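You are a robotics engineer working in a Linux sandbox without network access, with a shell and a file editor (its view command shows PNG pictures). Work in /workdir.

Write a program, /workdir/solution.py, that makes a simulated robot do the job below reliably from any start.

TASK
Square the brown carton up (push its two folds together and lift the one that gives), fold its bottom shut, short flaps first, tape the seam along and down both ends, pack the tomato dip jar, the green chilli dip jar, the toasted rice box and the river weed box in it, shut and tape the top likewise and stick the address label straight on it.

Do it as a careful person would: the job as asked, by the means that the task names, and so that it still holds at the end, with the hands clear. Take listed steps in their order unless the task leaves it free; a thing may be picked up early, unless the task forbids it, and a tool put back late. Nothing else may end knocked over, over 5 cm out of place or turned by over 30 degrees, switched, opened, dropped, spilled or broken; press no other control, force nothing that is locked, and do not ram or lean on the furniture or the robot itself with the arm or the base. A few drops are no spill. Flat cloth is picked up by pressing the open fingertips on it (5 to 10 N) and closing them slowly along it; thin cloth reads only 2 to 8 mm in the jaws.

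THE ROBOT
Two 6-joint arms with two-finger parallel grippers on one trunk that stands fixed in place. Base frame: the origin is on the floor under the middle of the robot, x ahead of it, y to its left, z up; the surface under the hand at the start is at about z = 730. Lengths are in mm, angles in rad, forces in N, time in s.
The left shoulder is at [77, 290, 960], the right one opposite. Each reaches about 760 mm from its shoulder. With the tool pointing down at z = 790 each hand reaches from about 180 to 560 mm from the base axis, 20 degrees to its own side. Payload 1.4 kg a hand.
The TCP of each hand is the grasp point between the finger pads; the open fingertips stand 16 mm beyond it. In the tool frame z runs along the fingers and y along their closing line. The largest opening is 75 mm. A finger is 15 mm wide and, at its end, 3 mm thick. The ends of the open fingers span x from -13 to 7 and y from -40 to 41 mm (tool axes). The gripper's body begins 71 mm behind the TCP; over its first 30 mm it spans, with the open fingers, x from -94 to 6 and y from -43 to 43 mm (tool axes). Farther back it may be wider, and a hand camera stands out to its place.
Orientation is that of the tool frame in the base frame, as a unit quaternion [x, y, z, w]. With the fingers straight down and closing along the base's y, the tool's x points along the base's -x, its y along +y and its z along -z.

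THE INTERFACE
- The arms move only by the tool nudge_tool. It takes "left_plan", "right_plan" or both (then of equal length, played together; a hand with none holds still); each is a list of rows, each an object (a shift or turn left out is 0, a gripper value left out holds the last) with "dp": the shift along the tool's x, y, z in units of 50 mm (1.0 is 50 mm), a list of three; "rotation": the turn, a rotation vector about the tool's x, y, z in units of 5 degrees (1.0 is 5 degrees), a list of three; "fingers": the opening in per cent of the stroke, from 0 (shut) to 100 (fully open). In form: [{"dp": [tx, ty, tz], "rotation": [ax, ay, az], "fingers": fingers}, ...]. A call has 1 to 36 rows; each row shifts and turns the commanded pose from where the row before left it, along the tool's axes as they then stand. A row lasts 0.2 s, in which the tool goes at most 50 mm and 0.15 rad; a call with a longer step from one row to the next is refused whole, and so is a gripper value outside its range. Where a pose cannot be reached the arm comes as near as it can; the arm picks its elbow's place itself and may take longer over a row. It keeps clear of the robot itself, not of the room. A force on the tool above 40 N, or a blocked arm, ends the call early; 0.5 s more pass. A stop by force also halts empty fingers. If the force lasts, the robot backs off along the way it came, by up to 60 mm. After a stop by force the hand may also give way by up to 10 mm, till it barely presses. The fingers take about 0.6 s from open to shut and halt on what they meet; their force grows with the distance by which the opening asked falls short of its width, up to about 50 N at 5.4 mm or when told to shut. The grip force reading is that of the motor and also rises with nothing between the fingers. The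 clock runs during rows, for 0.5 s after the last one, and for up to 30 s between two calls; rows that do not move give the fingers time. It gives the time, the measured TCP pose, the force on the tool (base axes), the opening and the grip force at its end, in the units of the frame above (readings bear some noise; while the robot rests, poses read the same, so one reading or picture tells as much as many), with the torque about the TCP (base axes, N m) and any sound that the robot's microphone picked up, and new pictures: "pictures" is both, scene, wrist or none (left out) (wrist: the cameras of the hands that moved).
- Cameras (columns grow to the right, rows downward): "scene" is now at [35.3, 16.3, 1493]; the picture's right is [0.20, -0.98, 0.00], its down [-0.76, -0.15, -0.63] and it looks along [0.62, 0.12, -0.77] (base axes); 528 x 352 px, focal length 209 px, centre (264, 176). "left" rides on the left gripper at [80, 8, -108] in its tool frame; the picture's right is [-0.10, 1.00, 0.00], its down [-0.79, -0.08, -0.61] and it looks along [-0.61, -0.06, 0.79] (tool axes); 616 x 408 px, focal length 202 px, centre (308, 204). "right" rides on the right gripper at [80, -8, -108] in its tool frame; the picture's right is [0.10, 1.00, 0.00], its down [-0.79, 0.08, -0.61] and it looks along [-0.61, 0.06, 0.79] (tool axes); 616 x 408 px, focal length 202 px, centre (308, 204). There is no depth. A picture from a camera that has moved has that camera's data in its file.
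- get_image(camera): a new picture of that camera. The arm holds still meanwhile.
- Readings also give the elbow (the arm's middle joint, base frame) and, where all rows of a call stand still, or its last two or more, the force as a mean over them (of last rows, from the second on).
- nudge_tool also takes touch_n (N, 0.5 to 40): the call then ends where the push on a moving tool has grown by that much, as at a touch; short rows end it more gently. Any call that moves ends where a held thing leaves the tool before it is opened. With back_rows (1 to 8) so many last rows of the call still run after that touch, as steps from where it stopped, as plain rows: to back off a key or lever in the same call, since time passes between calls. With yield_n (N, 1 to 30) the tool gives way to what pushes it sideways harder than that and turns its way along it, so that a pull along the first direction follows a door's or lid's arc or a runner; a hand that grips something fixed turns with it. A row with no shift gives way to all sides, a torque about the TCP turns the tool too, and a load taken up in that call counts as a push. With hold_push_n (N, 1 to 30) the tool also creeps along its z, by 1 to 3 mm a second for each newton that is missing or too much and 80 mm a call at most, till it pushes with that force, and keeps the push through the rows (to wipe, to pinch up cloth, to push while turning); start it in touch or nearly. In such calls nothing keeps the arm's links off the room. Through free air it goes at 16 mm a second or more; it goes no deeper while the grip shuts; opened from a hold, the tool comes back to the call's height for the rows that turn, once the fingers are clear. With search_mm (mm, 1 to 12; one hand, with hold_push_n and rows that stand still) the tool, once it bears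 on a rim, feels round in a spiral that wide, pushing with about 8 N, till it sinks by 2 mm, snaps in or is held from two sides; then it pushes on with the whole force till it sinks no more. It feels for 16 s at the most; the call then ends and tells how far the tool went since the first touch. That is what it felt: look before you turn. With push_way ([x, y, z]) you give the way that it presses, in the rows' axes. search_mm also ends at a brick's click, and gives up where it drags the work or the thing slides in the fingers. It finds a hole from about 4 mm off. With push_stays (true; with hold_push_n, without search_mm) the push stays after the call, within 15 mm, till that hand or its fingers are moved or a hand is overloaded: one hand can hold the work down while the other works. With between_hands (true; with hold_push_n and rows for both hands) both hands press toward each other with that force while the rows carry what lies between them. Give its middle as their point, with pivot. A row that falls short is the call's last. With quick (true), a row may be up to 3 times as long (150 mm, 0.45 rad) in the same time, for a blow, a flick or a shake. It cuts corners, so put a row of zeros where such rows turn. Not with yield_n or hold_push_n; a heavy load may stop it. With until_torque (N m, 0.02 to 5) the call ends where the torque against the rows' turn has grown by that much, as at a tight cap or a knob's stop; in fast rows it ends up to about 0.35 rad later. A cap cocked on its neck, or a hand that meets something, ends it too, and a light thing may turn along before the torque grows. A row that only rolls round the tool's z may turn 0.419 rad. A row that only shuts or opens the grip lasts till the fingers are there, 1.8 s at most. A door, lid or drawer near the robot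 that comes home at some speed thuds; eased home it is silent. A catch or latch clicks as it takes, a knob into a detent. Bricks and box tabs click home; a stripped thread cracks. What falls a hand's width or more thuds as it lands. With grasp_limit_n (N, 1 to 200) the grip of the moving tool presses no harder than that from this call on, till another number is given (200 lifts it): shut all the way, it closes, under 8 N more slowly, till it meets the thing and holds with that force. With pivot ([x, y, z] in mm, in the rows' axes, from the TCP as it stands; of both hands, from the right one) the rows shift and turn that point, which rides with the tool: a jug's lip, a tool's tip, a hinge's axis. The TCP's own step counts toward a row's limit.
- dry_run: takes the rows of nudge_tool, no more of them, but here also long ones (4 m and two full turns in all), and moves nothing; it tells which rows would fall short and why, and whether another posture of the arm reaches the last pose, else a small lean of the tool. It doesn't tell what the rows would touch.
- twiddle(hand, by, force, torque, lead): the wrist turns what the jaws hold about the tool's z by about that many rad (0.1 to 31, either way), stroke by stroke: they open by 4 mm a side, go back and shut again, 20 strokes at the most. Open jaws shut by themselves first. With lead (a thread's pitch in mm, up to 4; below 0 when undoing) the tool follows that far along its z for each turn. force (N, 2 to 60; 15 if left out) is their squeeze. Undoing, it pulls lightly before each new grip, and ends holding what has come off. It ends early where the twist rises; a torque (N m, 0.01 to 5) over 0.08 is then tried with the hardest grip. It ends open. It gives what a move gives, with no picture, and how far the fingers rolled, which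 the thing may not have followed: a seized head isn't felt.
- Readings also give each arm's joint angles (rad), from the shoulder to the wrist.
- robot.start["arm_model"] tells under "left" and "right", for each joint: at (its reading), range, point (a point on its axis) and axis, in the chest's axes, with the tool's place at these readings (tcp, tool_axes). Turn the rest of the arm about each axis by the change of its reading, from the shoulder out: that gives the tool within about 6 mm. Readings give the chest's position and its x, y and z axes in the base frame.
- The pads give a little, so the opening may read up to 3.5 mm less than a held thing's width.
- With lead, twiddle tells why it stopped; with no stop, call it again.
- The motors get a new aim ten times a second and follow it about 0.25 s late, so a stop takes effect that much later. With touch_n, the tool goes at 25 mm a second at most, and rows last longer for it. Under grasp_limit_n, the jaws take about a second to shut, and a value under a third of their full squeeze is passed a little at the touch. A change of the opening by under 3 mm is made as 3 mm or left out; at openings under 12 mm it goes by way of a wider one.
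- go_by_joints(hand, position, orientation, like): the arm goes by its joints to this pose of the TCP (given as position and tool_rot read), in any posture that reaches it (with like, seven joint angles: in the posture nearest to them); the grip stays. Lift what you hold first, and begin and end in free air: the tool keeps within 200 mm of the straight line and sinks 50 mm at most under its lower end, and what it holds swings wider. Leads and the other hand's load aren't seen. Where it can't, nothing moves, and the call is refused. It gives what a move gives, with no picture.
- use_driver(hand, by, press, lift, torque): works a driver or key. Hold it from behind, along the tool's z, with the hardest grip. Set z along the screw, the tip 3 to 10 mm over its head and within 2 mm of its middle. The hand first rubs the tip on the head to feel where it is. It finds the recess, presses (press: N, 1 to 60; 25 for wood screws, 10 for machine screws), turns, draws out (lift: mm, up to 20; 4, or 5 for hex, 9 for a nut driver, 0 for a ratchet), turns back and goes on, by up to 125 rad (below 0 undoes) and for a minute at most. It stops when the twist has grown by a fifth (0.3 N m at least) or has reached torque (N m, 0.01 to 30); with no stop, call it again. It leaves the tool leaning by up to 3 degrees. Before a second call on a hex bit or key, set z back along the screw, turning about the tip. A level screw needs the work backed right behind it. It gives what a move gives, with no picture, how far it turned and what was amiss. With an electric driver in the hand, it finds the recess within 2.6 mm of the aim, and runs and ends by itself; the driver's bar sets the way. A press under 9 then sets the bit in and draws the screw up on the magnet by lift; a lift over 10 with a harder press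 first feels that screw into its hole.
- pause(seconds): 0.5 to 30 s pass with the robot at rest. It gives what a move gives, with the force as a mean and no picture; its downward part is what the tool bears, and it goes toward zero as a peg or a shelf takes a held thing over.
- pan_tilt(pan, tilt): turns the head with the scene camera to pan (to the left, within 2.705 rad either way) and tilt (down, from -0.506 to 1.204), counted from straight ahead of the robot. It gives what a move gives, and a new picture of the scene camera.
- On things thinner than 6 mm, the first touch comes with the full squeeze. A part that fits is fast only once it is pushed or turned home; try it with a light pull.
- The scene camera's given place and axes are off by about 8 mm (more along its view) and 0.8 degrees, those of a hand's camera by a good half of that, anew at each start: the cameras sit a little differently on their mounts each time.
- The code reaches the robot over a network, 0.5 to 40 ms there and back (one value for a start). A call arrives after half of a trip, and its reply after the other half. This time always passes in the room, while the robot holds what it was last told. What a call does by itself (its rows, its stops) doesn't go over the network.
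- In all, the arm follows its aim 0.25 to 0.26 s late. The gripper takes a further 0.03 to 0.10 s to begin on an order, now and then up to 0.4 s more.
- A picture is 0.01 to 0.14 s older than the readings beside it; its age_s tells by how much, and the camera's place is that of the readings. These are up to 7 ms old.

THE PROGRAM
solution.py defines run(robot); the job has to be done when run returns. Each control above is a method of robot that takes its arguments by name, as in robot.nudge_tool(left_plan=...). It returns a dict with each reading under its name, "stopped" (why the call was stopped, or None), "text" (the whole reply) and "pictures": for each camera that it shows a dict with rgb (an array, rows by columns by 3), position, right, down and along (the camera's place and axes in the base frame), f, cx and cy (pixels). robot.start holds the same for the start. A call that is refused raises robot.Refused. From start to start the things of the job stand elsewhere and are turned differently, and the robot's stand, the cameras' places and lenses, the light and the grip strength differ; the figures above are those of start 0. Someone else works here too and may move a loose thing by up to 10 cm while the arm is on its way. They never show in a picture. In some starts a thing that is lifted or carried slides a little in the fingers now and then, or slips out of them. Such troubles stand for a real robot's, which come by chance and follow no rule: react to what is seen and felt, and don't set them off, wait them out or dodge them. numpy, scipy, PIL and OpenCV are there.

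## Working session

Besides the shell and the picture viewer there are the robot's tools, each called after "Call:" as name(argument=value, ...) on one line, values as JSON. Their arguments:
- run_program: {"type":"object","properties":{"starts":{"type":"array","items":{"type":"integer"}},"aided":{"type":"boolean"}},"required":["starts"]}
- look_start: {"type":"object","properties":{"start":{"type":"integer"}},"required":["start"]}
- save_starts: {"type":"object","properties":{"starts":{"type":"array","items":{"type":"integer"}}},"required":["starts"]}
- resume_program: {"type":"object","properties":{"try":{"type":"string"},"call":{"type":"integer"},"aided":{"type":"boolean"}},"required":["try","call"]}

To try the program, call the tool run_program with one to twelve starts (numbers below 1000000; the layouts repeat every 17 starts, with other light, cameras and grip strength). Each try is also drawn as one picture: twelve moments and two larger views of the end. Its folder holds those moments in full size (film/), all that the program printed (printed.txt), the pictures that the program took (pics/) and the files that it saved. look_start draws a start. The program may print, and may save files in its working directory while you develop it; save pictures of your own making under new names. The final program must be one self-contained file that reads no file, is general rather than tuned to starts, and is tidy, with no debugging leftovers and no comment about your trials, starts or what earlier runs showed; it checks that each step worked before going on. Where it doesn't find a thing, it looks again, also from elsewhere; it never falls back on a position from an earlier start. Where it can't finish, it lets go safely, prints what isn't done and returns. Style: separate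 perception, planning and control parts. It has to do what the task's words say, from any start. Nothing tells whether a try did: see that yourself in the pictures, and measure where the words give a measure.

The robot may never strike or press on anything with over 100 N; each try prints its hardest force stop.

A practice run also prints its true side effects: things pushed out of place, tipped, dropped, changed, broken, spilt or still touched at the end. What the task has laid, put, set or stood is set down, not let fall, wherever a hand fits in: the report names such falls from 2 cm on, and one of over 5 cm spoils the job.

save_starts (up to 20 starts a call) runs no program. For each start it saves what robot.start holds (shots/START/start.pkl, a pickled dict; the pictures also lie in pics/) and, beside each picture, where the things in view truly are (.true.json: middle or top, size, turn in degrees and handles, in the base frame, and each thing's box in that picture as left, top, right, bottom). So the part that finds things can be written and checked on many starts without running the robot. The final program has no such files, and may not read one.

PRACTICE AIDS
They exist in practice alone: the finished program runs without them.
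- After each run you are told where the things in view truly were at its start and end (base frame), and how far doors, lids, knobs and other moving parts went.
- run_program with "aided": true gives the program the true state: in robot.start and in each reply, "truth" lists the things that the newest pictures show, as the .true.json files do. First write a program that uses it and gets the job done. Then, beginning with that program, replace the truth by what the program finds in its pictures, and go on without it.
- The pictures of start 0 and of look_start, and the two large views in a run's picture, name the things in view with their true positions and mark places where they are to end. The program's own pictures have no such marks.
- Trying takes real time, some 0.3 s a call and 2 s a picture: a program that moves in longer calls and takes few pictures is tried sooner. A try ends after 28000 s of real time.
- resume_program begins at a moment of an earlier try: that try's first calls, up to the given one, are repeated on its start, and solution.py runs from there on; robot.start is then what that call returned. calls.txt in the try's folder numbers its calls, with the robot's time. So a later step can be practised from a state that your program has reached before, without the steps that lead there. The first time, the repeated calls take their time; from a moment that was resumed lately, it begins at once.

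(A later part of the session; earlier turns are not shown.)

View /workdir/runs/126_start84/film.png

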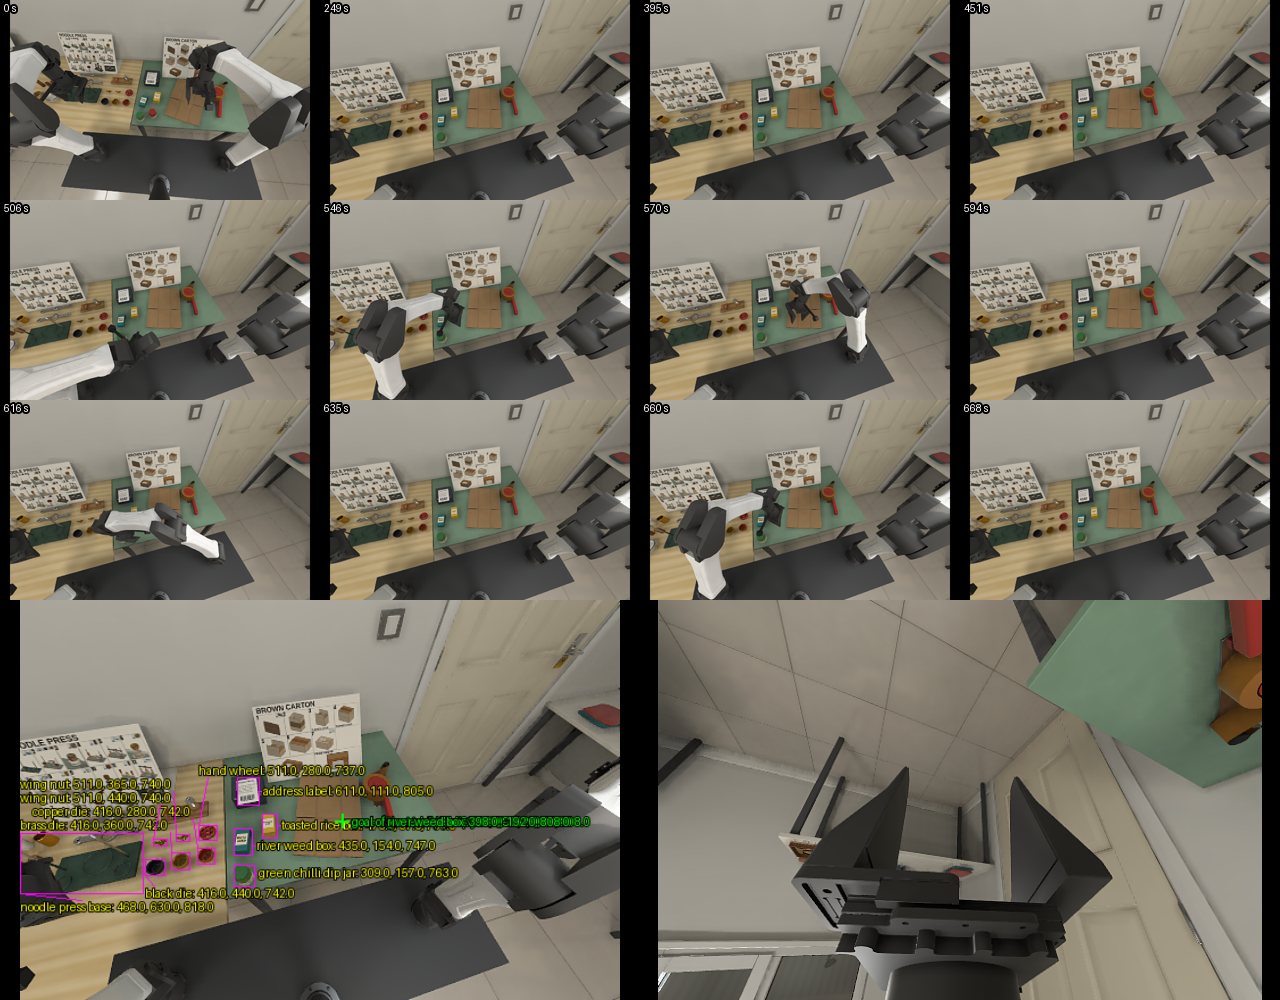

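```bash
cd /workdir && sed -n 140,420p src/35_plans.py
```

```text
        harm += np.clip(norm((middle - model.chain.base)[..., :2]) - 540, 0, 160) / 10
        inset = self.world.table.inset(middle)
        harm = harm * np.interp(inset, (0, 250), (4, 1)) + np.clip(50 - inset, 0, 80) / 5
        length, angle = poses[:, :-1].gap(poses[:, 1:])
        return q[np.argsort(((length + 60 * angle) * (harm[:, :-1] + harm[:, 1:])).sum(1))]

    def lookouts(self, arm, point, count, distances, room, side=None):
        """Postures from which a hand's camera sees a point, if need be from one side, as unlike each other as can be."""
        random, n = np.random.default_rng(0), 1500 + 400 * count
        slant = np.column_stack([random.uniform(-1.3, 0.4, n), random.uniform(-1.3, 1.3, n), np.ones(n)])
        slant = slant if side is None else side + Z + random.uniform(-0.8, 0.8, (n, 1)) * cross(side, Z)
        eye = point + unit(slant) * random.uniform(*distances, (n, 1))
        R = axes(point - eye, vec(1, 0.01, 0.02)) @ rz(random.uniform(0, 360, n)) @ rx(-random.uniform(10, 28, n))
        R = R if side is None else R @ ry(random.uniform(-30, 30, n))
        demand = Demand(self.space(arm), [Pose(eye, R) * arm.model.mount().inverse()], room, 0.15)
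        merits = demand.merits()
        q = demand.q[merits >= (1 if merits.max() >= 1 else 0.4), 0]
        if not len(q):
            return []
        weights = vec(1.5, 1.5, 1.5, 1, 1, 0.6)
        picks = [np.argmin(norm((q - (arm.q_goal if count == 1 else q.mean(0))) * weights))]
        while len(picks) < count:
            picks.append(np.argmax(norm((q[:, None] - q[picks]) * weights).min(1)))
        return list(q[picks])

    def press(self, arm, point, frames, space):
        """A shut fingertip that presses down on a point of a thing, in each of the thing's frames."""
        R = aims(arm, frames[0](point), range(0, 81, 10))
        touch = Touch(point, R, foremost(R, -Z))
        poses = [touch.pose(frames[0], 30 * Z)] + [touch.pose(frame) for frame in frames]
        cost = 0.8 * (1 + R[:, 2, 2]) + slipperiness(R, -Z)
        return [(Touch(point, R[row], touch.tip[row]), score) for row, score in ranked([Demand(space, poses, 10)], cost)]

    # ---------------------------------------------------------------- places for the carton

    def work_place(self):
        """Where the carton stands for the work, with room to turn it over: x runs along it to the right, y away from the robot."""
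        x, y, yaw = grid(range(470, 541, 5), range(-200, -99, 5), (-47, -50, -53, -56))
        places = on_table(x, y, yaw)[:, None]
        foot = places(np.column_stack(grid((-108, 0, 108), (-78, 78), (20,))))
        sweep = places(np.column_stack(grid((-118, 0, 118), (-90, 40, 125), (20,))))
        fixed = self.world.solids("table", "carton", *[good.name for good in GOODS])
        cost = np.hypot(1.5 * (x - 487), y + 130) + np.abs(yaw + 50) * 4
        cost += 4 * np.maximum(0, 15 - self.world.table.inset(foot).min(1))
        cost += 2 * np.maximum(0, 20 - distance(fixed, sweep).min(1))
        return places[np.argmin(cost), 0]

    @staticmethod
    def place_of(carton):
        return on_table(*carton.pose.p[:2], heading(carton.pose.R[:, 0]))

    def work_room(self, place):
        """The room that goods have to leave free for the standing carton, and for taking up the gun."""
        return [block((-128, 128), (-100, 150), (0, 200)).placed(place),
                block((-230, 130), (-150, 130), (0, 200)).placed(self.world["tape gun"].pose), *self.far_room(place)]

    @staticmethod
    def far_room(place):
        """The room in which goods would be out of reach behind the standing carton."""
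        return [block((545, 900), (-700, -10), (TABLE, TABLE + 200)), block((-128, 128), (90, 170), (0, 200)).placed(place)]

    @staticmethod
    def flat_frame(carton_pose):
        """The frame on the table under the flat carton's middle."""
        return on_table(*carton_pose(75 * X)[:2], heading(carton_pose.R[:, 0]))

    FOLD_HEIGHTS, FOLD_LEANS = {-1: 3.0, 1: 9.6}, {-1: 30, 1: 24}
    FOLD_WAYS = {-1: ((-192, 30), (-192, 3), (-180, 3), (-205, 25), (-280, 100)),
                 1: ((192, 30), (192, 9), (165, 105), (-5, 165), (-115, 105))}

    @staticmethod
    def fold_tool(frame, side, pitch, x, z, height=None):
        """A waypoint with a fingertip's corner before the left (-1) or the right (1) fold.

        The hand leans, and is so far open that the corner is at that height while the other finger is on the table."""
        R = rx(pitch) @ rz(-6 * side) @ ry(side * Planner.FOLD_LEANS[side]) @ axes(-Z, -Y)
        opening = np.max((height or Planner.FOLD_HEIGHTS[side]) / np.abs(R[..., 2, 1])) - 6
        opening *= opening > 3
        corner = vec(6.5, side * (opening / 2 + 3), 16)
        return Go(frame * tip_pose(vec(x, -10, z), R, corner), opening, at=corner)

    def squaring_room(self):
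        """The room that the carton and the hands need while it is squared, in the flat frame."""
        legs = [self.fold_tool(Pose(), side, pitch, *place)
                for side, way in self.FOLD_WAYS.items() for place in way for pitch in (0, 8)]
        balls = np.vstack([Cloud(hand_balls(leg.opening) + (0, 0, 0, 10)).placed(leg.to).balls for leg in legs])
        return [block((-188, 188), (-131, 131), (0, 200)), block((-250, 0), (-131, 131), (60, 200)),
                Cloud(balls[balls[:, 2] - balls[:, 3] < 80])]

    @staticmethod
    def swept_room(start, goal, haste):
        """The room that the flat carton sweeps on its way."""
        return [block((-188, 188), (-131, 131), (0, 200)).placed(slide(start, goal, np.array(part), haste))
                for part in np.linspace(0.1, 1, 10)]

    def fold_demands(self, frames, pitches, skip):
        return [Demand(self.space(arm, 8 + 8 * side, touch=[World.TOP], skip=skip, other=None, free_balls=FINGER_BALLS),
                       [self.fold_tool(frames, side, pitch, *place).to for place in self.FOLD_WAYS[side]], 10, 0.15)
                for arm, side, pitch in zip((self.left, self.right), (-1, 1), pitches)]

    @staticmethod
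    def flap_room(frame):
        """How much farther from the robot the carton lies than a hand needs to get at its near flaps."""
        return frame.p[..., 0] - 414 - (heading(frame.R[..., 0]) + 90)

    def fold_pitches(self, frame):
        """How far each hand pitches forward to square the carton where it lies, or None if it cannot."""
        pitch_left, pitch_right = grid((0, 8, 16), (0, 8, 16))
        demands = self.fold_demands(frame, (pitch_left, pitch_right), ["carton"])
        if self.flap_room(frame) > 0 and self.world.table.inset(frame(vec((-200, -30, 0), (200, -30, 0)))).min() > 0:
            for row, score in ranked(demands, (pitch_left + pitch_right) / 100):
                if score > 0.25:
                    return pitch_left[row], pitch_right[row]
        return None

    def squaring_place(self):
        """The flat frame at which to square the carton, and the haste of the way there."""
        carton, goods = self.world["carton"], self.world.goods()
        start = self.flat_frame(carton.pose)
        x, y, yaw, haste, pitch = grid(range(380, 541, 15), range(-280, -59, 15), range(-111, -68, 7), (1, 3), (0, 8))
        goals = on_table(x, y, yaw)
        outline = start.local(carton.pose(carton.outline()))
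        fixed = self.world.solids("table", "carton", *[good.name for good in goods])
        rooms = self.squaring_room()
        room, gaps = np.full(len(x), 50.0), [good.gap(rooms, goals.inverse() * good.pose) for good in goods]
        for part in np.linspace(0.125, 1, 8):
            frames = slide(start, goals, part, haste)
            room = np.minimum(room, distance(fixed, frames[:, None](outline)).min(1) - min(15, 100 * part - 15))
            gaps = [np.minimum(gap, good.gap(rooms[:1], frames.inverse() * good.pose)) for gap, good in zip(gaps, goods)]
        inset = self.world.table.inset(goals[:, None](vec((-200, -50, 0), (200, -50, 0)))).min(1)
        length, angle = start.gap(goals)
        cost = length / 600 + angle / 4 + pitch / 60 + np.abs(yaw + 90) / 200 + haste / 100
        cost += np.maximum(0, -room) / 10 + np.maximum(0, 20 - inset) / 25
        cost += sum(0.3 * (gap < 0) + np.clip(8 - gap, 0, 8) / 80 for gap in gaps)
        demands = self.fold_demands(goals, (pitch, 0 * pitch), ["carton", *[good.name for good in goods]])
        for demand in demands:
            demand.room = 18
        row = choose("square the carton", demands, np.where(self.flap_room(goals) > 8, cost, np.inf))
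        return goals[row], haste[row]

    def carton_drag(self, start, goal):
        """A fingertip of each hand on the flat carton, to drag it from one flat frame to another."""
        frames = [slide(start, goal, np.array(part)) for part in (0, 0.5, 1)]
        carton, best = self.world["carton"], []
        points = np.column_stack(grid(range(-140, 141, 35), (-80, -40, 0, 40, 80), (8,)))
        places = np.array([frame(points) for frame in frames])
        points, places = (array[..., self.world.table.inset(places).min(0) > 20, :] for array in (points, places))
        first, second = (index.astype(int) for index in grid(range(len(points)), range(len(points))))
        reach = [norm((places - arm.model.chain.base)[..., :2]).max(0) for arm in (self.left, self.right)]
        cost = np.abs(norm(points[first] - points[second]) - 190) + 0.5 * norm(points[first] + points[second])
        cost += 0.5 * np.maximum(0, reach[0][first] - 480) + 0.5 * np.maximum(0, reach[1][second] - 480)
        cost += np.maximum(0, 140 - (places[:, first, 1] - places[:, second, 1]).min(0))
        for i in np.argsort(cost)[:6]:
            room = {"touch": [World.TOP], "skip": [carton.name], "free_balls": FINGER_BALLS}
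            for right, merit in self.press(self.right, points[second[i]], frames, self.space(self.right, 0, other=None, **room)):
                balls = self.right.balls([right.pose(frame) for frame in frames[:1] + frames], 0)
                for left, score in self.press(self.left, points[first[i]], frames, self.space(self.left, 0, other=balls, **room)):
                    best.append((min(merit, score) - cost[i] / 300, {self.left: left, self.right: right}))
        return best_of(best, "drag the carton")[0]

    # ---------------------------------------------------------------- holding the carton by a flap

    @staticmethod
    def flap_grips(along, slant, flip, depth=53.0):
        """Tool poses in a flap's frame, with the fingers astride it and pointing at its hinge but for a slant."""
        return Pose(np.stack(np.broadcast_arrays(along, depth, 0.0), -1), rz(slant) @ axes(-Y, X) @ rz(flip))

    @staticmethod
    def upending(carton, end, goal, part):
        """The carton on its way from lying to standing with an end up.

        Its lowest edge is carried to its place and set down while the carton hangs in balance; then it rolls over that edge."""
        sign, carried = Carton.ENDS[end], min(1, part / 0.6)
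        upper = np.sign(carton.pose.R[2, 2])
        edge = vec(0, sign * (TABLE - goal.p[2]), -upper * Carton.HALF[2])
        turn = wrap(heading(goal.R[:, 0]) - heading(carton.pose.R[:, 0]))
        R = rz(turn * carried) @ carton.pose.R @ rx(90 * sign * upper * part)
        point = carton.pose(edge) + (goal(edge) - carton.pose(edge)) * carried + 15 * sin(180 * carried) * Z
        return Pose(point, R) * Pose(-edge)

    def stopovers(self, place):
        """Free places for the standing carton round the work place, the nearest first."""
        x, y, yaw = grid((-80, -40, -20, 0, 40), (-60, -25, 0, 25, 60), (-70, 0, 25, 50))
        places = Pose(place.p + np.column_stack([x, y, 0 * x]), rz(yaw) @ place.R)
        foot = places[:, None](np.column_stack(grid((-108, -54, 0, 54, 108), (-78, 0, 78), (20,))))
        leaning = places[:, None](np.column_stack(grid((-108, -54, 0, 54, 108), (-115, -78, 0, 78), (50,))))
        room = np.minimum(distance(self.world.solids("table", "carton"), np.hstack([foot, leaning])).min(1) - 10,
                          self.world.table.inset(foot).min(1) - 2)
        beyond = distance(self.world.solids("table", "carton"), places[:, None](np.column_stack(grid(range(-108, 109, 27), (105, 130), (20,)))))
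        order = np.argsort(np.hypot(x, y) + np.abs(yaw) + 2 * np.clip(10 - beyond.min(1), 0, 30))
        return [places[i] for i in order if room[i] > 0]

    def upend(self, carton, end, place):
        """The way to take the lying carton by its upper long flap and stand it with that end up.

        It is the wall, the hold in the flap's frame, the flap's bend at the start, and the goal; or None."""
        options = []
        wall = max(("front", "back"), key=lambda name: carton.flap(name, end, 0).p[2])
        along, slant, flip, bend = grid(range(-45, 46, 15), range(-70, 71, 10), (0, 180), (-12, -20, -28, -35))
        bend, grips = np.minimum(bend, carton.flaps[wall, end]), self.flap_grips(along, slant, flip)
        entry = Pose((carton.flap(wall, end) * grips).p, (carton.flap(wall, end, bend) * grips).R)
        for arm in (self.left, self.right):
            demand = Demand(self.space(arm, 70, put=[carton], other=None), [entry.backed(back) for back in (55, 25, 0)], 8, 0.15)
            cost = -bend / 150 + np.abs(along) / 300 + np.abs(slant) / 500
            found = [(row, score) for row, score in ranked([demand], cost, 500) if score + cost[row] > 0.25]
            rows, merit = np.array([row for row, _ in found], int), np.array([score for _, score in found])
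            for k, stop in enumerate(self.stopovers(place) * bool(found)):
                goal = carton.standing(stop, end)
                way = [carton.at(self.upending(carton, end, goal, part)).flap(wall, end, bend[rows] * max(0, 1 - 3 * part))
                       * grips[rows] for part in (0, 0.15, 0.3, 0.6, 0.8)]
                final = carton.at(goal).flap(wall, end, 0) * grips[rows]
                demand = Demand(self.space(arm, 26, skip=[carton.name], other=None), way + [final, final.backed(60)], 12, 0.15)
                options += [(score - 0.3 * (k > 0) - k / 200, wall, Hold(arm, grips[rows[i]], 70, 55), bend[rows[i]], goal)
                            for i, score in ranked([demand], -merit)]
        return best_of(options, "stand the carton up") if options else None

    def upending_place(self, end, place):
        """The nearest free pose for the lying carton from which it can be stood up."""
        carton, others = self.world["carton"], self.world.solids("table", "carton")
        dx, dy, turn = grid((20,), (-110, -70, 0, 50), (-15, 0, 15))
        goals = Pose(carton.pose.p + np.column_stack([dx, dy, 0 * dx]), rz(turn) @ carton.pose.R)
        balls = carton.balls(carton.pose)
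        gap = (distance(others, goals[:, None](balls[:, :3])) - balls[:, 3]).min(1)
        for i in np.argsort(np.abs(dy) + 4 * np.abs(turn) + 20 * np.maximum(0, 8 - gap)):
            if (dy[i] or turn[i]) and self.upend(carton.at(goals[i]), end, place):
                return goals[i]
        raise Trouble("no way was found to stand the carton up")

    PINCH, PINCH_AT = 5.0, vec(0, -21, -38)
    TIPPING = ((0, 0, 0), (20, 5, 0), (39, 10, 0), (50, 0, 10), (50, 25, 0), (58, 55, 0), (66, 80, 0), (78, 95, 0), (90, 100, -3))

    def tipping(self, carton):
        """The poses through which the upturned carton goes from standing to lying on its far wall.

        It turns between two fingertips: first by its weight, as it is lifted, and then on its far edge, as it is lowered.
        A step is its angle, the fingertips' way from the robot, and its height over the table."""
        angle, away, height = vec(*self.TIPPING).T
        R, place = carton.pose.R @ rx(-angle), self.place_of(carton)
        depth = apply(R, self.PINCH_AT - (0, 123.5, Carton.HALF[2]))[:, 2]
        axis = carton.pose(self.PINCH_AT) * (1, 1, 0) + np.outer(away, place.R[:, 1]) + np.outer(TABLE + depth + height, Z)
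        return Pose(axis, R) * Pose(-self.PINCH_AT)

    def pinch(self, at, frames):
        """A fingertip of each hand on an end wall of the carton, which goes through some poses."""
        carton, touches, half = self.world["carton"], {}, len(frames.p) // 2
        for arm, side in ((self.right, 1), (self.left, -1)):
            point, way = at + side * Carton.HALF[0] * X, -side * carton.pose.R[:, 0]
            R = aims(arm, carton.pose(point), range(0, 81, 8), range(-48, 49, 8), range(-120, 121, 10))
            R = R[apply(np.swapaxes(R, 1, 2), way)[:, 0] > 0.08]
            touch = Touch(point, R, foremost(R, way))
            demands = [Demand(self.space(arm, 0, touch=[carton.at(frames[i])], other=None),
                              [touch.pose(frames[i], back * side * frames[i].R[:, 0]) for back in (0, 35 * (i <= 0))], 8, 0.2)
                       for i in (0, half // 2, half, 3 * half // 2, -1)]
            leading = [arm.model.leading(touch.pose(frames[i]), self.PINCH * way, touch.tip) for i in (0, half, -1)]
            demands.append(Demand(Space(arm.model, 0, []), leading, 5, 0.08))
            row = choose("pinch the carton", demands, leading[0].gap(touch.pose(frames[0]))[0] / 200 + slipperiness(R, way))
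            touches[arm] = Touch(point, R[row], touch.tip[row])
        return touches

    def shift(self, end, goal):
        """The wall and the hold by which to carry the carton by a flap of an end to a goal."""
        carton, options = self.world["carton"], []
        along, slant, flip = grid((-30, 0, 30), range(-70, 71, 10), (0, 180))
        grips = self.flap_grips(along, slant, flip)
        for wall in Carton.HINGE:
            way = [carton.at(carton.pose.towards(goal, part)).flap(wall, end) * grips for part in (0, 0.5, 1)]
            for arm in (self.left, self.right) * bool(abs(carton.flaps[wall, end]) < 25):
                demands = [Demand(self.space(arm, 40, other=None), [way[0].backed(55), way[0]], 8),
                           Demand(self.space(arm, 40, skip=[carton.name], other=None),
                                  [pose.moved(20 * Z) for pose in way] + [way[-1].backed(55)])]
                options += [(score - 0.1 * (wall in ("left", "right")), wall, Hold(arm, grips[row], 40, 55))
                            for row, score in ranked(demands, np.abs(along) / 200 + np.abs(slant) / 500)]
        return best_of(options, "carry the carton")

    # ---------------------------------------------------------------- the goods

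    @staticmethod
    def good_grips(good):
        """Tool poses in a good's frame, and what each costs."""
        height = 2 * good.shape[0].half[2]
        if good.fallen:
```

```bash
cd /workdir && sed -n 60,215p src/60_job.py; cat src/70_run.py
```

```text
            self.park(arm)
        raise Trouble(f"the {kind.name} was not found")

    # ---------------------------------------------------------------- making room

    def clear(self, rooms, better_not=()):
        """Take the goods out of some rooms, if possible to places outside further ones too. Tells whether all are out."""
        self.eyes.refresh()
        for _ in range(10):
            inside = [good for good in self.world.goods() if good.gap(rooms) < 0]
            if not (any(self.carry(good, self.plan.move_away, rooms, better_not) for good in inside)
                    or any(self.get_at(good, rooms) for good in inside)):
                return not inside
        return False

    def clear_work_place(self, place):
        rooms = self.plan.work_room(place)
        if not (self.clear(rooms) or self.clear(rooms[:1], rooms)):
            raise Trouble("the work place could not be cleared")

    def get_at(self, good, rooms):
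        """Make it easier to take a good: take a neighbour away, or pull it nearer. Tells whether there was a way."""
        around = [*rooms, Solid(good.pose, (190, 190, 400), True)]
        for other in sorted(self.world.goods(), key=lambda other: norm(other.pose.p - good.pose.p))[1:]:
            if other.gap(around[-1:]) < 0 and self.carry(other, self.plan.move_away, around):
                return True
        if good.fallen:
            return self.carry(good, self.plan.lay_handier, rooms)
        return isinstance(good, Packet) and self.pull(good)

    def pull(self, thing):
        """Drag a thing nearer by a fingertip. Tells whether there was a way."""
        def plan(thing):
            arm, touch, _ = chosen = best_of(self.plan.pulls(thing), f"reach the {thing.name}")
            return chosen, lambda thing: {arm: Go(touch.pose(thing.pose, 30 * Z), 0)}

        if not self.plan.pulls(thing):
            return False
        thing, (arm, touch, goal) = self.approach(thing.name, plan)
        self.drag(thing.pose, goal, {arm: touch}, thing.DRAGGING)
        return bool(self.locate(thing.at(goal), arm))

    def fetch(self, good, choice, *details):
        """Pick a good up with the hold that a choice gives for it. Returns its hand and its goal, or None if there is no choice."""
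        def plan(now):
            chosen = first if now is good else choice(now, *details)
            if not chosen:
                raise Trouble(f"no way was found to take the {good.name}")
            return chosen, lambda now: {chosen[0].arm: Go(chosen[0].hover(now.pose), chosen[0].opening)}

        first = choice(good, *details)
        if not first:
            return None
        seen, (hold, goal) = self.approach(good.name, plan)
        self.pick(seen, hold)
        return hold.arm, goal

    def carry(self, good, choice, *details):
        """Put a good elsewhere on the table. Tells whether the choice gave a way to do so."""
        fetched = self.fetch(good, choice, *details)
        return fetched and self.locate(self.set_down(*fetched), fetched[0])

    def make_room(self):
        """Drag the flat carton to where both hands can square it, with the goods out of their way."""
        def here():
            return Planner.flat_frame(self.carton.pose)

        def squaring_room(frame):
            return [solid.placed(frame) for solid in self.plan.squaring_room()]

        work_room, far_room = self.plan.work_room(self.place), self.plan.far_room(self.place)
        self.locate(self.carton)
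        for _ in range(3):
            if self.plan.fold_pitches(here()):
                far = any(good.gap(far_room) < 0 for good in self.world.goods())
                return far and self.clear(far_room + squaring_room(here()), work_room)
            goal, haste = self.plan.squaring_place()
            if not self.clear(Planner.swept_room(here(), goal, haste) + squaring_room(goal), work_room):
                raise Trouble("no room could be made for squaring the carton")
            for _ in range(6):
                if self.plan.fold_pitches(here()) or np.all(np.less(here().gap(goal), (4, 0.03))):
                    break
                self.drag_carton(goal, haste)
        raise Trouble("the flat carton could not be brought to a place where it can be squared")

    def drag_carton(self, goal, haste):
        def plan(carton):
            start = Planner.flat_frame(carton.pose)
            length, angle = start.gap(goal)
            end = slide(start, goal, np.minimum(1, min(0.65 / (angle + 1e-3), 1 / haste if length > 40 else 1)), haste)
            touches = self.plan.carton_drag(start, end)
            return (touches, end), lambda carton: {
                arm: Go(touch.pose(Planner.flat_frame(carton.pose), 30 * Z), 0) for arm, touch in touches.items()}
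        carton, (touches, end) = self.approach("carton", plan)
        self.drag(Planner.flat_frame(carton.pose), end, touches, 4.0)
        self.locate(carton.at(end * Planner.flat_frame(carton.pose).inverse() * carton.pose), self.left, self.right)

    # ---------------------------------------------------------------- squaring and standing

    def square_up(self):
        if self.carton.shear < 15:
            self.make_room()
            self.open_up()
        if self.carton.shear < 80:
            self.overbend()

    def take_folds(self, fold, height):
        """Bring a fingertip of each hand against its fold; a function of the shear tells where the right one is."""
        def folds(carton):
            return Folds(Planner.flat_frame(carton.pose), (self.left, self.right), self.pitches, height)

        def plan(carton):
            self.pitches = self.plan.fold_pitches(Planner.flat_frame(carton.pose)) or self.pitches
            return None, lambda carton: folds(carton).legs((-192, 18), fold(carton.shear) + (13, 22))

        carton, _ = self.approach("carton", plan, spread=Carton.LOOSE if self.carton.shear > 8 else leeway(10, 6))
        hands, place = folds(carton), fold(carton.shear)
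        self.move_all(hands.legs((-192, -1), place + (13, 0), -1.5 * Z, -1.5 * Z), speed=30)
        (_, low), (_, high) = hands.tips()
        self.move_all(hands.legs((-179, low), (place[0], high), 1.5 * (X - Z), -1.5 * (X + Z)), speed=30)
        return hands

    def open_up(self):
        """Push the flat carton's folds together and lift the right one."""
        def push(rise, force):
            """Have the right fold where it is when its wall has risen by that angle."""
            place = fold + Carton.WIDTH * vec(cos(rise) - 1, sin(rise) - sin(Carton.FLAT))
            way = unit(vec(foot[0] - place[0], 0, (foot[1] - place[1]) * np.interp(rise, (50, 80), (1, 0))))
            self.bear(hands.legs(foot, place, -force * way[0] * X - Z, force * way), speed=80)

        def gave():
            return fold[0] - foot[0] - norm(np.subtract(*hands.tips())) > 6

        hands = self.take_folds(lambda shear: vec(179, 5), (None, 11.0, 8.5)[self.squarings % 3])
        foot, fold = hands.tips()
        self.squarings += 1
        push(Carton.FLAT, 3.5)
        push(7, 10)
        for rise, force in ((8, 13), (14, 13), (22, 12), (30, 10), (36, 9), (43, 8)):
            push(rise, force if gave() else 13 + min(self.squarings, 5))
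        if not gave():
            for rise, force in ((30, 4), (15, 3), (3, 1)):
                push(rise, force)
            raise Trouble("the fold did not give")
        for rise, force in ((55, 7), (70, 5), (85, 3.5), (65, 1.5), (45, 0), (30, 0)):
            push(rise, force)
        self.move_all(hands.legs((-205, 25), (165, 105), 0 * Z, 0 * Z), speed=80)
        self.see_shear(35, 20, 50, Carton.FLAT)
        if self.carton.shear < 15:
            raise Trouble("the carton fell flat again")

    def overbend(self):
        """Bend the walls of the half open carton beyond square, so that they spring back to it.

        The left hand holds the carton till they stand upright; from there the right one presses it on the table."""
        hands = self.take_folds(Folds.hook, Folds.HOOK)

    # ---------------------------------------------------------------- the whole

    def steps(self):
        """What is to be done, in its order: the words for it, a method, and what that takes."""
        return [("find the things", self.survey),
                ("square the carton up", self.square_up),
                ("stand it bottom up", self.set_up, "bottom"),
                ("fold its bottom", self.fold_flaps, "bottom"),
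                ("tape its bottom", self.tape, "bottom"),
                ("turn it over", self.set_up, "top"),
                *[(f"pack the {good.name}", self.pack, good.name) for good in GOODS],
                ("fold its top", self.fold_flaps, "top"),
                ("tape its top", self.tape, "top"),
                ("lay the label on it", self.stick_label),
                ("press the label on", self.smooth_label)]

    def persist(self, words, method, *details):
        """Do a step, if need be in several attempts. Tells whether it is done."""
        for self.attempt in range(self.ATTEMPTS):
            try:
                method(*details)
                return True
            except Exception as trouble:
                print(f"Trouble with the step '{words}': {trouble}")
                self.recover()
        return False

    def recover(self):
        """Stop pushing, get both hands free and out of the way, and look at the table anew."""
        for remedy in (self.ease, self.free_hands, self.free_hands, self.look_anew):
            try:
                remedy()
            except Exception as trouble:
                print(f"Trouble in getting clear: {trouble}")

    def ease(self):
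        self.move_all({arm: Go(arm.q, push=0 * Z) for arm in (self.left, self.right)}, speed=80)

    def free_hands(self):
        """Put back what the hands have taken up, but for a label that is still to be laid, and park them."""
        arms = (self.right, self.left)
        for arm in arms:
            if arm.holds and (arm.lost_hold or arm.holds[0].name in self.world.things):
                self.let_go(arm)
        for arm in arms:
            self.move(arm, self.plan.retreat(arm), speed=70)
        for arm in sorted(arms, key=lambda arm: arm.holds is not None):
            if arm.holds and arm.holds[0].name in self.origins:
                self.set_down(arm, self.origins[arm.holds[0].name])
            self.park(arm)

    def look_anew(self):
        if self.place is not None:
            self.eyes.refresh()
            if not self.eyes.find_carton_among(self.carton.variants()):
                self.locate(self.carton, spread=Carton.LOOSE)
        while self.lost:
            self.look_round(self.world[self.lost.pop()])

    def do(self):
        """Do the job. Returns the words for the steps that are not done."""
        steps = self.steps()
        while steps and self.persist(*steps[0]):
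            steps.pop(0)
        ending = [("put the tape gun back", self.return_gun), ("take the hands away", self.free_hands)]
        return [step[0] for step in steps] + [step[0] for step in ending if not self.persist(*step)]


def run(robot):
    undone = Job(Rig(robot)).do()
    print("Not done: " + "; ".join(undone) + "." if undone else "The carton is packed, taped and labelled.")
```

```bash
cd /workdir && sed -n 420,512p src/35_plans.py; for s in 81 82 83 85 86 87 88 89 90 91 92; do echo == $s; grep -E 'low way' runs/126_start$s/log.txt | head -8 | cut -c1-200 | grep -v xxxx | awk 'NR<=3'; done
```

```text
        if good.fallen:
            yaw, pitch = grid((68, 90, 112, 248, 270, 292), (-125, -90, -60, -45, 45, 60, 90, 125))
            return Pose(np.tile((height - 7) * Z, (len(yaw), 1)), down(yaw, pitch)).backed(5), np.abs(cos(yaw)) / 2
        if isinstance(good, Jar):
            yaw, pitch, along, lean = grid(range(0, 360, 15), (-30, -20, -10, 0, 15, 30, 45, 55, 62), (0,), (0,))
        else:
            yaw, pitch, along, lean = grid((90, 270), (-30, -20, -10, 0, 15, 30, 40, 48, 55), (-24, -12, 0, 12, 24),
                                           (-14, -7, 0, 7, 14))
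        place = np.stack([0 * yaw, along, height - 4 + 0 * yaw], -1)
        return Pose(place, ry(lean) @ down(yaw, pitch)), np.abs(pitch) / 150 + np.abs(along) / 120 + np.abs(lean) / 30

    @staticmethod
    def openings(good):
        """The openings with which a hand may come at a good, each with its cost."""
        return (75, 0), (2 * good.shape[0].half[0] + 14, 0.1)

    def pick_demand(self, good, arm, poses, opening):
        space = self.space(arm, opening, touch=[World.TOP], skip=[good.name], other=None)
        return Demand(space, [poses.backed(70), poses.backed(35), poses, poses.moved(30 * Z)], 10, 0.2)

    def picks(self, good, arm, count):
        """The best few holds of a hand on a good, each with its score."""
        grips, cost = self.good_grips(good)
        poses, found = good.pose * grips, []
        for opening, penalty in self.openings(good):
            lowest = poses.p[:, 2] + 16 * poses.R[:, 2, 2] - opening / 2 * np.abs(poses.R[:, 2, 1]) - TABLE
            found += [(Hold(arm, grips[row], opening, 70), score) for row, score in
                      ranked([self.pick_demand(good, arm, poses, opening)], np.where(lowest > 3, cost + penalty, np.inf), count)]
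        return sorted(found, key=lambda pair: -pair[1])[:count]

    def free_spots(self, good, rooms, better_not, stance=Pose()):
        """Poses on the table for a good, clear of all else and of some rooms, and what each costs."""
        table = self.world.table
        step, turns = (35, range(-180, 180, 24)) if good.fallen else (15, range(-90, 91, 30))
        x, y, turn = grid(np.arange(34 - table.half[0], 120, step), np.arange(table.half[1] - 34, -table.half[1], -step), turns)
        spots = Pose(table.pose(np.column_stack([x, y, 0 * x])), rz(turn) @ good.upright().pose.R) * stance
        gap = np.minimum(good.gap(self.world.solids("table", good.name), spots) - 8, good.gap(rooms, spots) - 4)
        keep = (gap > 0) & (table.inset(spots[:, None](good.shape[0].vertices())).min(1) > 8)
        spots, gap = spots[keep], gap[keep]
        cost = norm(spots.p - good.pose.p) / 800 + np.maximum(0, 15 - gap) / 60 + np.abs(turn[keep]) / 900
        return spots, cost + 0.8 * (good.gap(better_not, spots) < 4)

    def move_away(self, good, rooms, better_not=()):
        """A hold on a good and a pose for it outside some rooms, or None if no hand can take it there."""
        return self.carry(good, *self.free_spots(good, rooms, better_not))

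    def lay_handier(self, jar, rooms):
        """A hold on a lying jar, and a way to lay it from which it is easier to stand up: near, free, and its lid half to the arm."""
        spots, costs = self.free_spots(jar, rooms, (), Jar.LYING)
        reach = [(spots.p - arm.model.chain.base) * (1, 1, 0) for arm in (self.left, self.right)]
        costs += np.min([np.abs(0.5 + (unit(way) * spots.R[..., 2]).sum(1)) + np.abs(norm(way) - 400) / 80 for way in reach], 0)
        costs += np.maximum(0, 80 - jar.gap(self.world.solids("table", jar.name), spots)) / 50
        return self.carry(jar, spots, costs)

    def carry(self, good, spots, costs):
        """The best hold on a good and the best of some poses to take it to, or None."""
        best = []
        for arm in (self.left, self.right):
            for hold, merit in self.picks(good, arm, 16 if good.fallen else 5):
                poses = spots * hold.settled(0.5)
                space = self.space(arm, min(hold.opening, 64), touch=[World.TOP], skip=[good.name], other=None)
                demand = Demand(space, [poses.moved(30 * Z), poses, poses.backed(60)], 12, 0.3)
                best += [(score + merit, hold, spots[row]) for row, score in ranked([demand], costs)]
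        return max(best, key=lambda option: option[0])[1:] if best else None

    def pulls(self, thing):
        """Ways to drag a thing nearer that is too far away to be gripped: a score, a hand, its touch, and the goal."""
        dx, dy = grid(range(-120, 121, 20), range(-120, 121, 20))
        shifts, solids, options = np.column_stack([dx, dy, 0 * dx]), self.world.solids("table", thing.name), []
        gap = np.min([thing.gap(solids, thing.pose.moved(part * shifts)) - 12 * part for part in (0.25, 0.5, 0.75, 1)], 0)
        shifts = shifts[(gap > min(0, thing.gap(solids)) - 3) & (np.hypot(dx, dy) > 30)
                        & (self.world.table.inset(thing.pose.p + shifts) > 50)]
        for arm in (self.left, self.right):
            reach = norm((thing.pose.p + shifts - arm.model.chain.base)[:, :2])
            nearer = np.nonzero(reach < norm((thing.pose.p - arm.model.chain.base)[:2]) - 25)[0]
            for i in nearer[np.argsort(reach[nearer])[:4]]:
                point = thing.pulling_point(unit(shifts[i]) @ thing.pose.R)
                goal, space = thing.pose.moved(shifts[i]), self.space(arm, 0, touch=[thing], other=None)
                options += [(score - reach[i] / 100, arm, touch, goal)
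                            for touch, score in self.press(arm, point, [thing.pose, goal], space)]
        return options

    def carton_aside(self, jar):
        """A free pose for the standing carton that leaves a fallen jar beside it more room, or None."""
        carton = self.world["carton"]
        dx, dy = grid(range(-20, 41, 20), range(-120, 121, 20))
        goals = carton.pose.moved(np.column_stack([dx, dy, 0 * dx]))
        balls, others = carton.balls(carton.pose), self.world.solids("table", "carton", jar.name)
        free = (distance(others, goals[:, None](balls[:, :3])) - balls[:, 3]).min(1) > -5
        free &= self.world.table.inset(goals.p) > 120
        room = jar.gap(carton.solids(), carton.pose * goals.inverse() * jar.pose)
        best = np.argmax(np.where(free, np.minimum(room, 100) - np.hypot(dx, dy) / 4, -np.inf))
        return goals[best] if free[best] and room[best] > jar.gap(carton.solids()) + 25 else None
== 81
[67] low way 3661 0.2s [504  90  89] [502 122  89] [501 137  89]
[86] low way 4169 0.3s [450  -5  97] [ 529 -198  115] [ 492 -355  109] [ 396 -493   91]
[219] low way 4622 0.2s [ 395 -486   90] [ 399 -462   90] [ 404 -426   90] [ 408 -386   90] [ 400 -333   90] [ 395 -298   90]
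== 82
[68] low way 4282 0.2s [427  40  98] [446   3 116] [ 458 -155  110] [ 467 -374   92] [ 386 -382   92] [ 332 -387   92]
[93] low way 3922 0.5s [405  66  64] [381  85  64] [366  93  64] [355  96  64] [343 112  64] [334 123  64]
[243] low way 4702 0.2s [ 342 -376   92] [ 355 -345   92] [ 349 -320   92] [ 333 -298   92]
== 83
[71] low way 4655 0.2s [368 136  91] [336 147  91] [315 161  91] [301 175  91]
[90] low way 4437 0.2s [477 163  64] [477 164  64] [474 175  64] [471 191  64] [468 207  64] [466 218  64]
[386] low way 4720 0.3s [ 451 -429   57] [ 449 -438   57] [ 446 -451   57] [ 443 -465   57] [ 441 -472   57] [ 440 -477   57]
== 85
[69] low way 3342 0.2s [503  46  64] [503  46  64] [483  49  64] [453  53  64] [422  68  64] [402  77  64]
[323] low way 4623 0.3s [ 486 -509   56] [ 492 -522   56] [ 497 -532   56] [ 501 -540   56]
[344] low way 2263 0.3s [ 497 -545   68] [ 522 -532  103] [ 558 -492  164] [ 592 -441  243] [ 617 -352  289] [ 623 -291  324]
== 86
[70] low way 4425 0.7s [414 -16  98] [ 464 -157  116] [ 430 -289  110] [ 356 -415   92] [ 351 -464   92] [ 348 -497   92]
[90] low way 4418 0.1s [536  28  66] [513  28  66] [469  31  66] [415  36  66] [386  38  66] [366  40  66]
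[242] low way 4731 0.2s [ 348 -478   90] [ 354 -433   90] [ 352 -389   90] [ 347 -347   90]
== 87
[75] low way 3723 1.3s [549 116 105] [529  46 141] [ 480 -119  141] [ 417 -331  123] [ 395 -408  105] [ 380 -459   93]
[98] low way 4503 0.2s [485  75  67] [514  96  67] [540 115  67] [565 132  67] [575 140  67] [582 145  67]
[118] low way 3637 0.2s [549  23  61] [486  23  61] [437  66  61] [395 131  61] [395 131  61] [395 131  61]
== 88
[73] low way 4200 3.4s [402 -32  92] [ 334 -350   92] [ 326 -476   92] [ 346 -507   92]
[141] low way 4736 0.2s [366 153  91] [362 156  91] [355 160  91] [348 165  91] [344 167  91]
[160] low way 4018 0.1s [623 -33  69] [525 -44  87] [497 -29  81] [505  -3  63] [414  47  63] [354  81  63]
== 89
[69] low way 4375 0.7s [383   0  92] [418 -50  92] [ 415 -275  116] [ 393 -587  152] [ 393 -587  116] [ 393 -587   92]
[89] low way 4043 1.9s [468  19  91] [502 -31  91] [ 501 -258  115] [ 483 -572  151] [ 483 -572  115] [ 483 -572   91]
[135] low way 4333 0.2s [574  71  59] [559  82  59] [554  85  59] [554  85  59] [566 105  59] [574 118  59]
== 90
[72] low way 3325 0.2s [474 107  94] [464  15  94] [460 -16  94] [460 -16  94] [559 -68  94] [ 625 -102   94]
[117] low way 3802 0.3s [608 -91  98] [591 -61 116] [570  49 134] [547 199 152] [601 180 116] [637 167  92]
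[140] low way 4130 0.7s [396 115  91] [431  63  91] [ 424 -182  115] [ 397 -524  151] [ 397 -524  115] [ 397 -524   91]
== 91
[67] low way 4294 0.2s [414  25  91] [405  43  91] [400  53  91] [397  58  91]
[87] low way 4265 0.1s [594  34  66] [593  48  66] [596  63  66]
[295] low way 3580 0.4s [ 531 -545   58] [ 500 -526   58] [ 484 -519   58] [ 475 -518   58] [ 496 -547   58] [ 509 -567   58]
== 92
[69] low way 4137 0.6s [387   3  99] [401   3 117] [444  36 123] [500  87 123] [488 103 105] [479 115  93]
[86] low way 3913 0.1s [550 -33  66] [470 -29  66] [422 -13  66] [390  10  66] [390  10  66]
[104] low way 4355 1.1s [486  33  82] [413  -7 142] [334  -4 122] [251  19  62] [297  46  62] [328  64  62]
```

```bash
cd /workdir && for s in 82 86; do echo == $s; grep -E -B12 -A3 'blocked' runs/126_start$s/log.txt | cut -c1-230 | head -24; done; echo; grep -E -B10 -A3 'STOP.*force' runs/126_start86/log.txt | cut -c1-230 | head -30
```

```text
== 82
[369]      R [ 503. -182.  907.] lag[-3. -2. -6.] p[-0. -0. -8.] F[-1.  1. 12.] w0.0
[370]      R [ 518. -173.  980.] lag[-2. -0.  2.] w0.0
[372] find ['right'] carton [ 480. -152.  854.] yaw -55 Y[  -1.   -0. -100.] sh 88 Rb=91 Rt=-3 Bb=49 Lb=85 | moved [-1.  5. -0.] | TRUE carton [ 481. -150.  854.] yaw -54 Y[  -0.    0. -100.] sh 88 Rb=89 Bb=49 Lb=85
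[372] plan crease 0.2s <<run_path>.Arm object at 0x7ff2a3a27e00> Touch([-0.  75.  -1.8] z[ 39. -54. -74.] x[81. 59. -0.])
[373]      R [ 134. -568.  984.] lag[-2.  3.  1.] w0.0
[375]      L [ 417. -192.  992.] lag[ 2. -5.  0.] w0.0
[377] find ['left'] carton [ 481. -150.  854.] yaw -54 Y[  -1.   -1. -100.] sh 88 Ft=3 Rb=92 Bb=49 Lb=81 | moved [1. 2. 0.] | TRUE carton [ 481. -150.  854.] yaw -54 Y[   0.    0. -100.] sh 88 Rb=89 Bb=49 Lb=85
[378]      L [ 417. -193.  993.] lag[ 3. -1. -0.] w0.0
[379]      L [ 421. -195.  998.] lag[-2.  1. -4.] w0.0
[380]      L [ 421. -195.  990.] lag[-1.  0.  3.] w0.0
[381]      L [ 421. -194.  993.] lag[-1.  0.  0.] w0.0
[382]      L [ 423. -199.  988.] lag[ -3.   4. -10.] p[-0. -0. -8.] F[ 2. -2. 10.] w0.0 J0.16@3
[383]    STOP stopped in row 15 (left hand): the arm was blocked; the commanded pose is now the measured one
[383]      L [ 440. -191.  984.] lag[0. 0. 0.] w0.0
[383] !! fold1 Trouble('a move ended early: stopped in row 15 (left hand): the arm was blocked; the commanded pose is now the measured one') fold_flaps:3222 crease_flap:3253 weigh_down:3269 dropping:3903 move:2688 move:2435 play:3
[384]      L [ 438. -188.  980.] lag[ 2. -3.  4.] w0.0 R [ 133. -567.  985.] lag[-1.  1.  0.] w0.0
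[385]      R [ 133. -567.  985.] lag[-1.  1.  0.] w0.0
[386]      L [ 423. -165. 1085.] lag[ 2. -2.  7.] w0.0
== 86
[976] find ['right'] carton [ 490. -143.  781.] yaw -47 Y[  5.  -4. 100.] sh 90 Fb=90 Ft=48 Rb=90 Rt=81 Bb=90 Lb=90 Lt=79 | moved [-2. -0. -0.] | TRUE carton [ 489. -139.  780.] yaw -49 Y[ -0.  -0. 100.] sh 87 Ft=49 Rb=90 Rt=85 Bb
[976] plan crease 0.3s <<run_path>.Arm object at 0x7fb36a517e00> Touch([-0.  75.  -1.8] z[ 56. -40. -73.] x[56. 83. -2.])
[977]      R [ 133. -567.  985.] lag[-1.  1. -0.] w0.0
[979]      L [ 438. -198.  918.] lag[3. 0. 2.] w0.0
[981] find ['left'] carton [ 491. -144.  780.] yaw -50 Y[  3.   1. 100.] sh 90 Fb=90 Ft=50 Rb=90 Rt=78 Bb=90 Lb=90 Lt=79 | moved [ 1. -1. -2.] | TRUE carton [ 489. -139.  780.] yaw -49 Y[ -0.   0. 100.] sh 87 Fb=90 Ft=49 Rb=90 Rt=
[982]      L [ 435. -192.  911.] lag[-0. -0.  9.] w0.0
[983]      L [ 435. -193.  921.] lag[-0.  1. -1.] w0.0
[984]      L [ 434. -193.  922.] lag[ 1.  0. -2.] w0.0
[985]      L [ 435. -191.  919.] lag[ 0. -1.  1.] w0.0
[986]      L [ 435. -192.  914.] lag[-0. -1. -9.] p[-0. -0. -8.] F[-1. -1.  9.] w0.0
[987]      L [ 447. -185.  913.] lag[ 18.  18. -18.] p[-0. -0. -8.] F[-3. -0. 10.] w0.0 J0.11@3
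[988]      L [ 480. -156.  888.] lag[  5.   8. -22.] p[-0. -0. -8.] F[-2.  1. 11.] w0.0
[989]    STOP stopped in row 15 (left hand): the arm was blocked (hand on something outside); the commanded pose is now the measured one
[989]      L [ 498. -164.  882.] lag[0. 0. 0.] w0.0
[989] !! fold2 Trouble('a move ended early: stopped in row 15 (left hand): the arm was blocked (hand on something outside); the commanded pose is now the measured on fold_flaps:3222 crease_flap:3253 weigh_down:3269 dropping:3903 m
[990]      L [ 495. -161.  878.] lag[ 3. -3.  5.] w0.0 R [ 132. -567.  985.] lag[0. 0. 0.] w0.0
[991]      R [ 132. -567.  985.] lag[-0.  0.  0.] w0.0
[992]      L [ 497. -163. 1012.] lag[ 1. -1. 10.] w0.0

[159] find ['left'] carton [ 434. -131.  811.] yaw -86 Y[100.   6.  -2.] sh 30 Rb=-3 Bt=3 Lb=4 Lt=3 | moved [-3.  1. -1.] | TRUE carton [ 436. -203.  793.] yaw -74 Y[97. 22. 11.] sh 90 
[159] plan fold_pitches 0.0s 0.0 8.0
[160]      L [424. -10. 749.] lag[-1. -2. -2.] w0.0
[161]      R [ 441. -353.  825.] lag[ 3. -0. -1.] w47.0
[164] find ['left', 'right'] carton [ 438. -134.  812.] yaw -86 Y[100.   6.  -1.] sh 29 Fb=-3 Ft=3 | moved [ 4. -3.  1.] | TRUE carton [ 439. -134.  809.] yaw -86 Y[100.   8.  -0.] sh 30 
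[165]      L [429. -13. 749.] lag[-2. -1. -3.] w0.0 R [ 444. -355.  821.] lag[ 3. -3. -1.] w47.0
[166]      L [427. -14. 747.] lag[-0. -0. -0.] w0.0 R [ 449. -359.  820.] lag[-2.  1.  0.] w47.0
[167]      R [ 449. -358.  820.] lag[-2.  1.  0.] w47.0
[168]      R [ 448. -358.  820.] lag[-0.  1.  0.] w47.0
[169]      L [424. -12. 730.] lag[ 3. -2. -3.] p[ 0.  0. -2.] F[-2.  2.  4.] w0.0 R [ 449. -361.  797.] lag[-1.  3.  2.] p[ 0.  0. -2.] F[ 0. -1.  0.] w47.0
[170]    STOP stopped in row 4 (left hand): the force on the tool passed its limit at 40 N (the readings are from after the stop); the commanded pose is now the measured one
[170]      L [426. -22. 731.] lag[0. 0. 0.] w0.0 R [ 442. -347.  790.] lag[0. 0. 0.] w47.0
[170] !! square Trouble('a move ended early: stopped in row 4 (left hand): the force on the tool passed its limit at 40 N (the readings are from after the stop); the  square_up:3031 overbend:3082 take_folds:3046 move_all:2691 move
[171]      L [426. -22. 731.] lag[0. 0. 0.] w0.0 R [ 442. -347.  790.] lag[0. 0. 0.] w47.0
```

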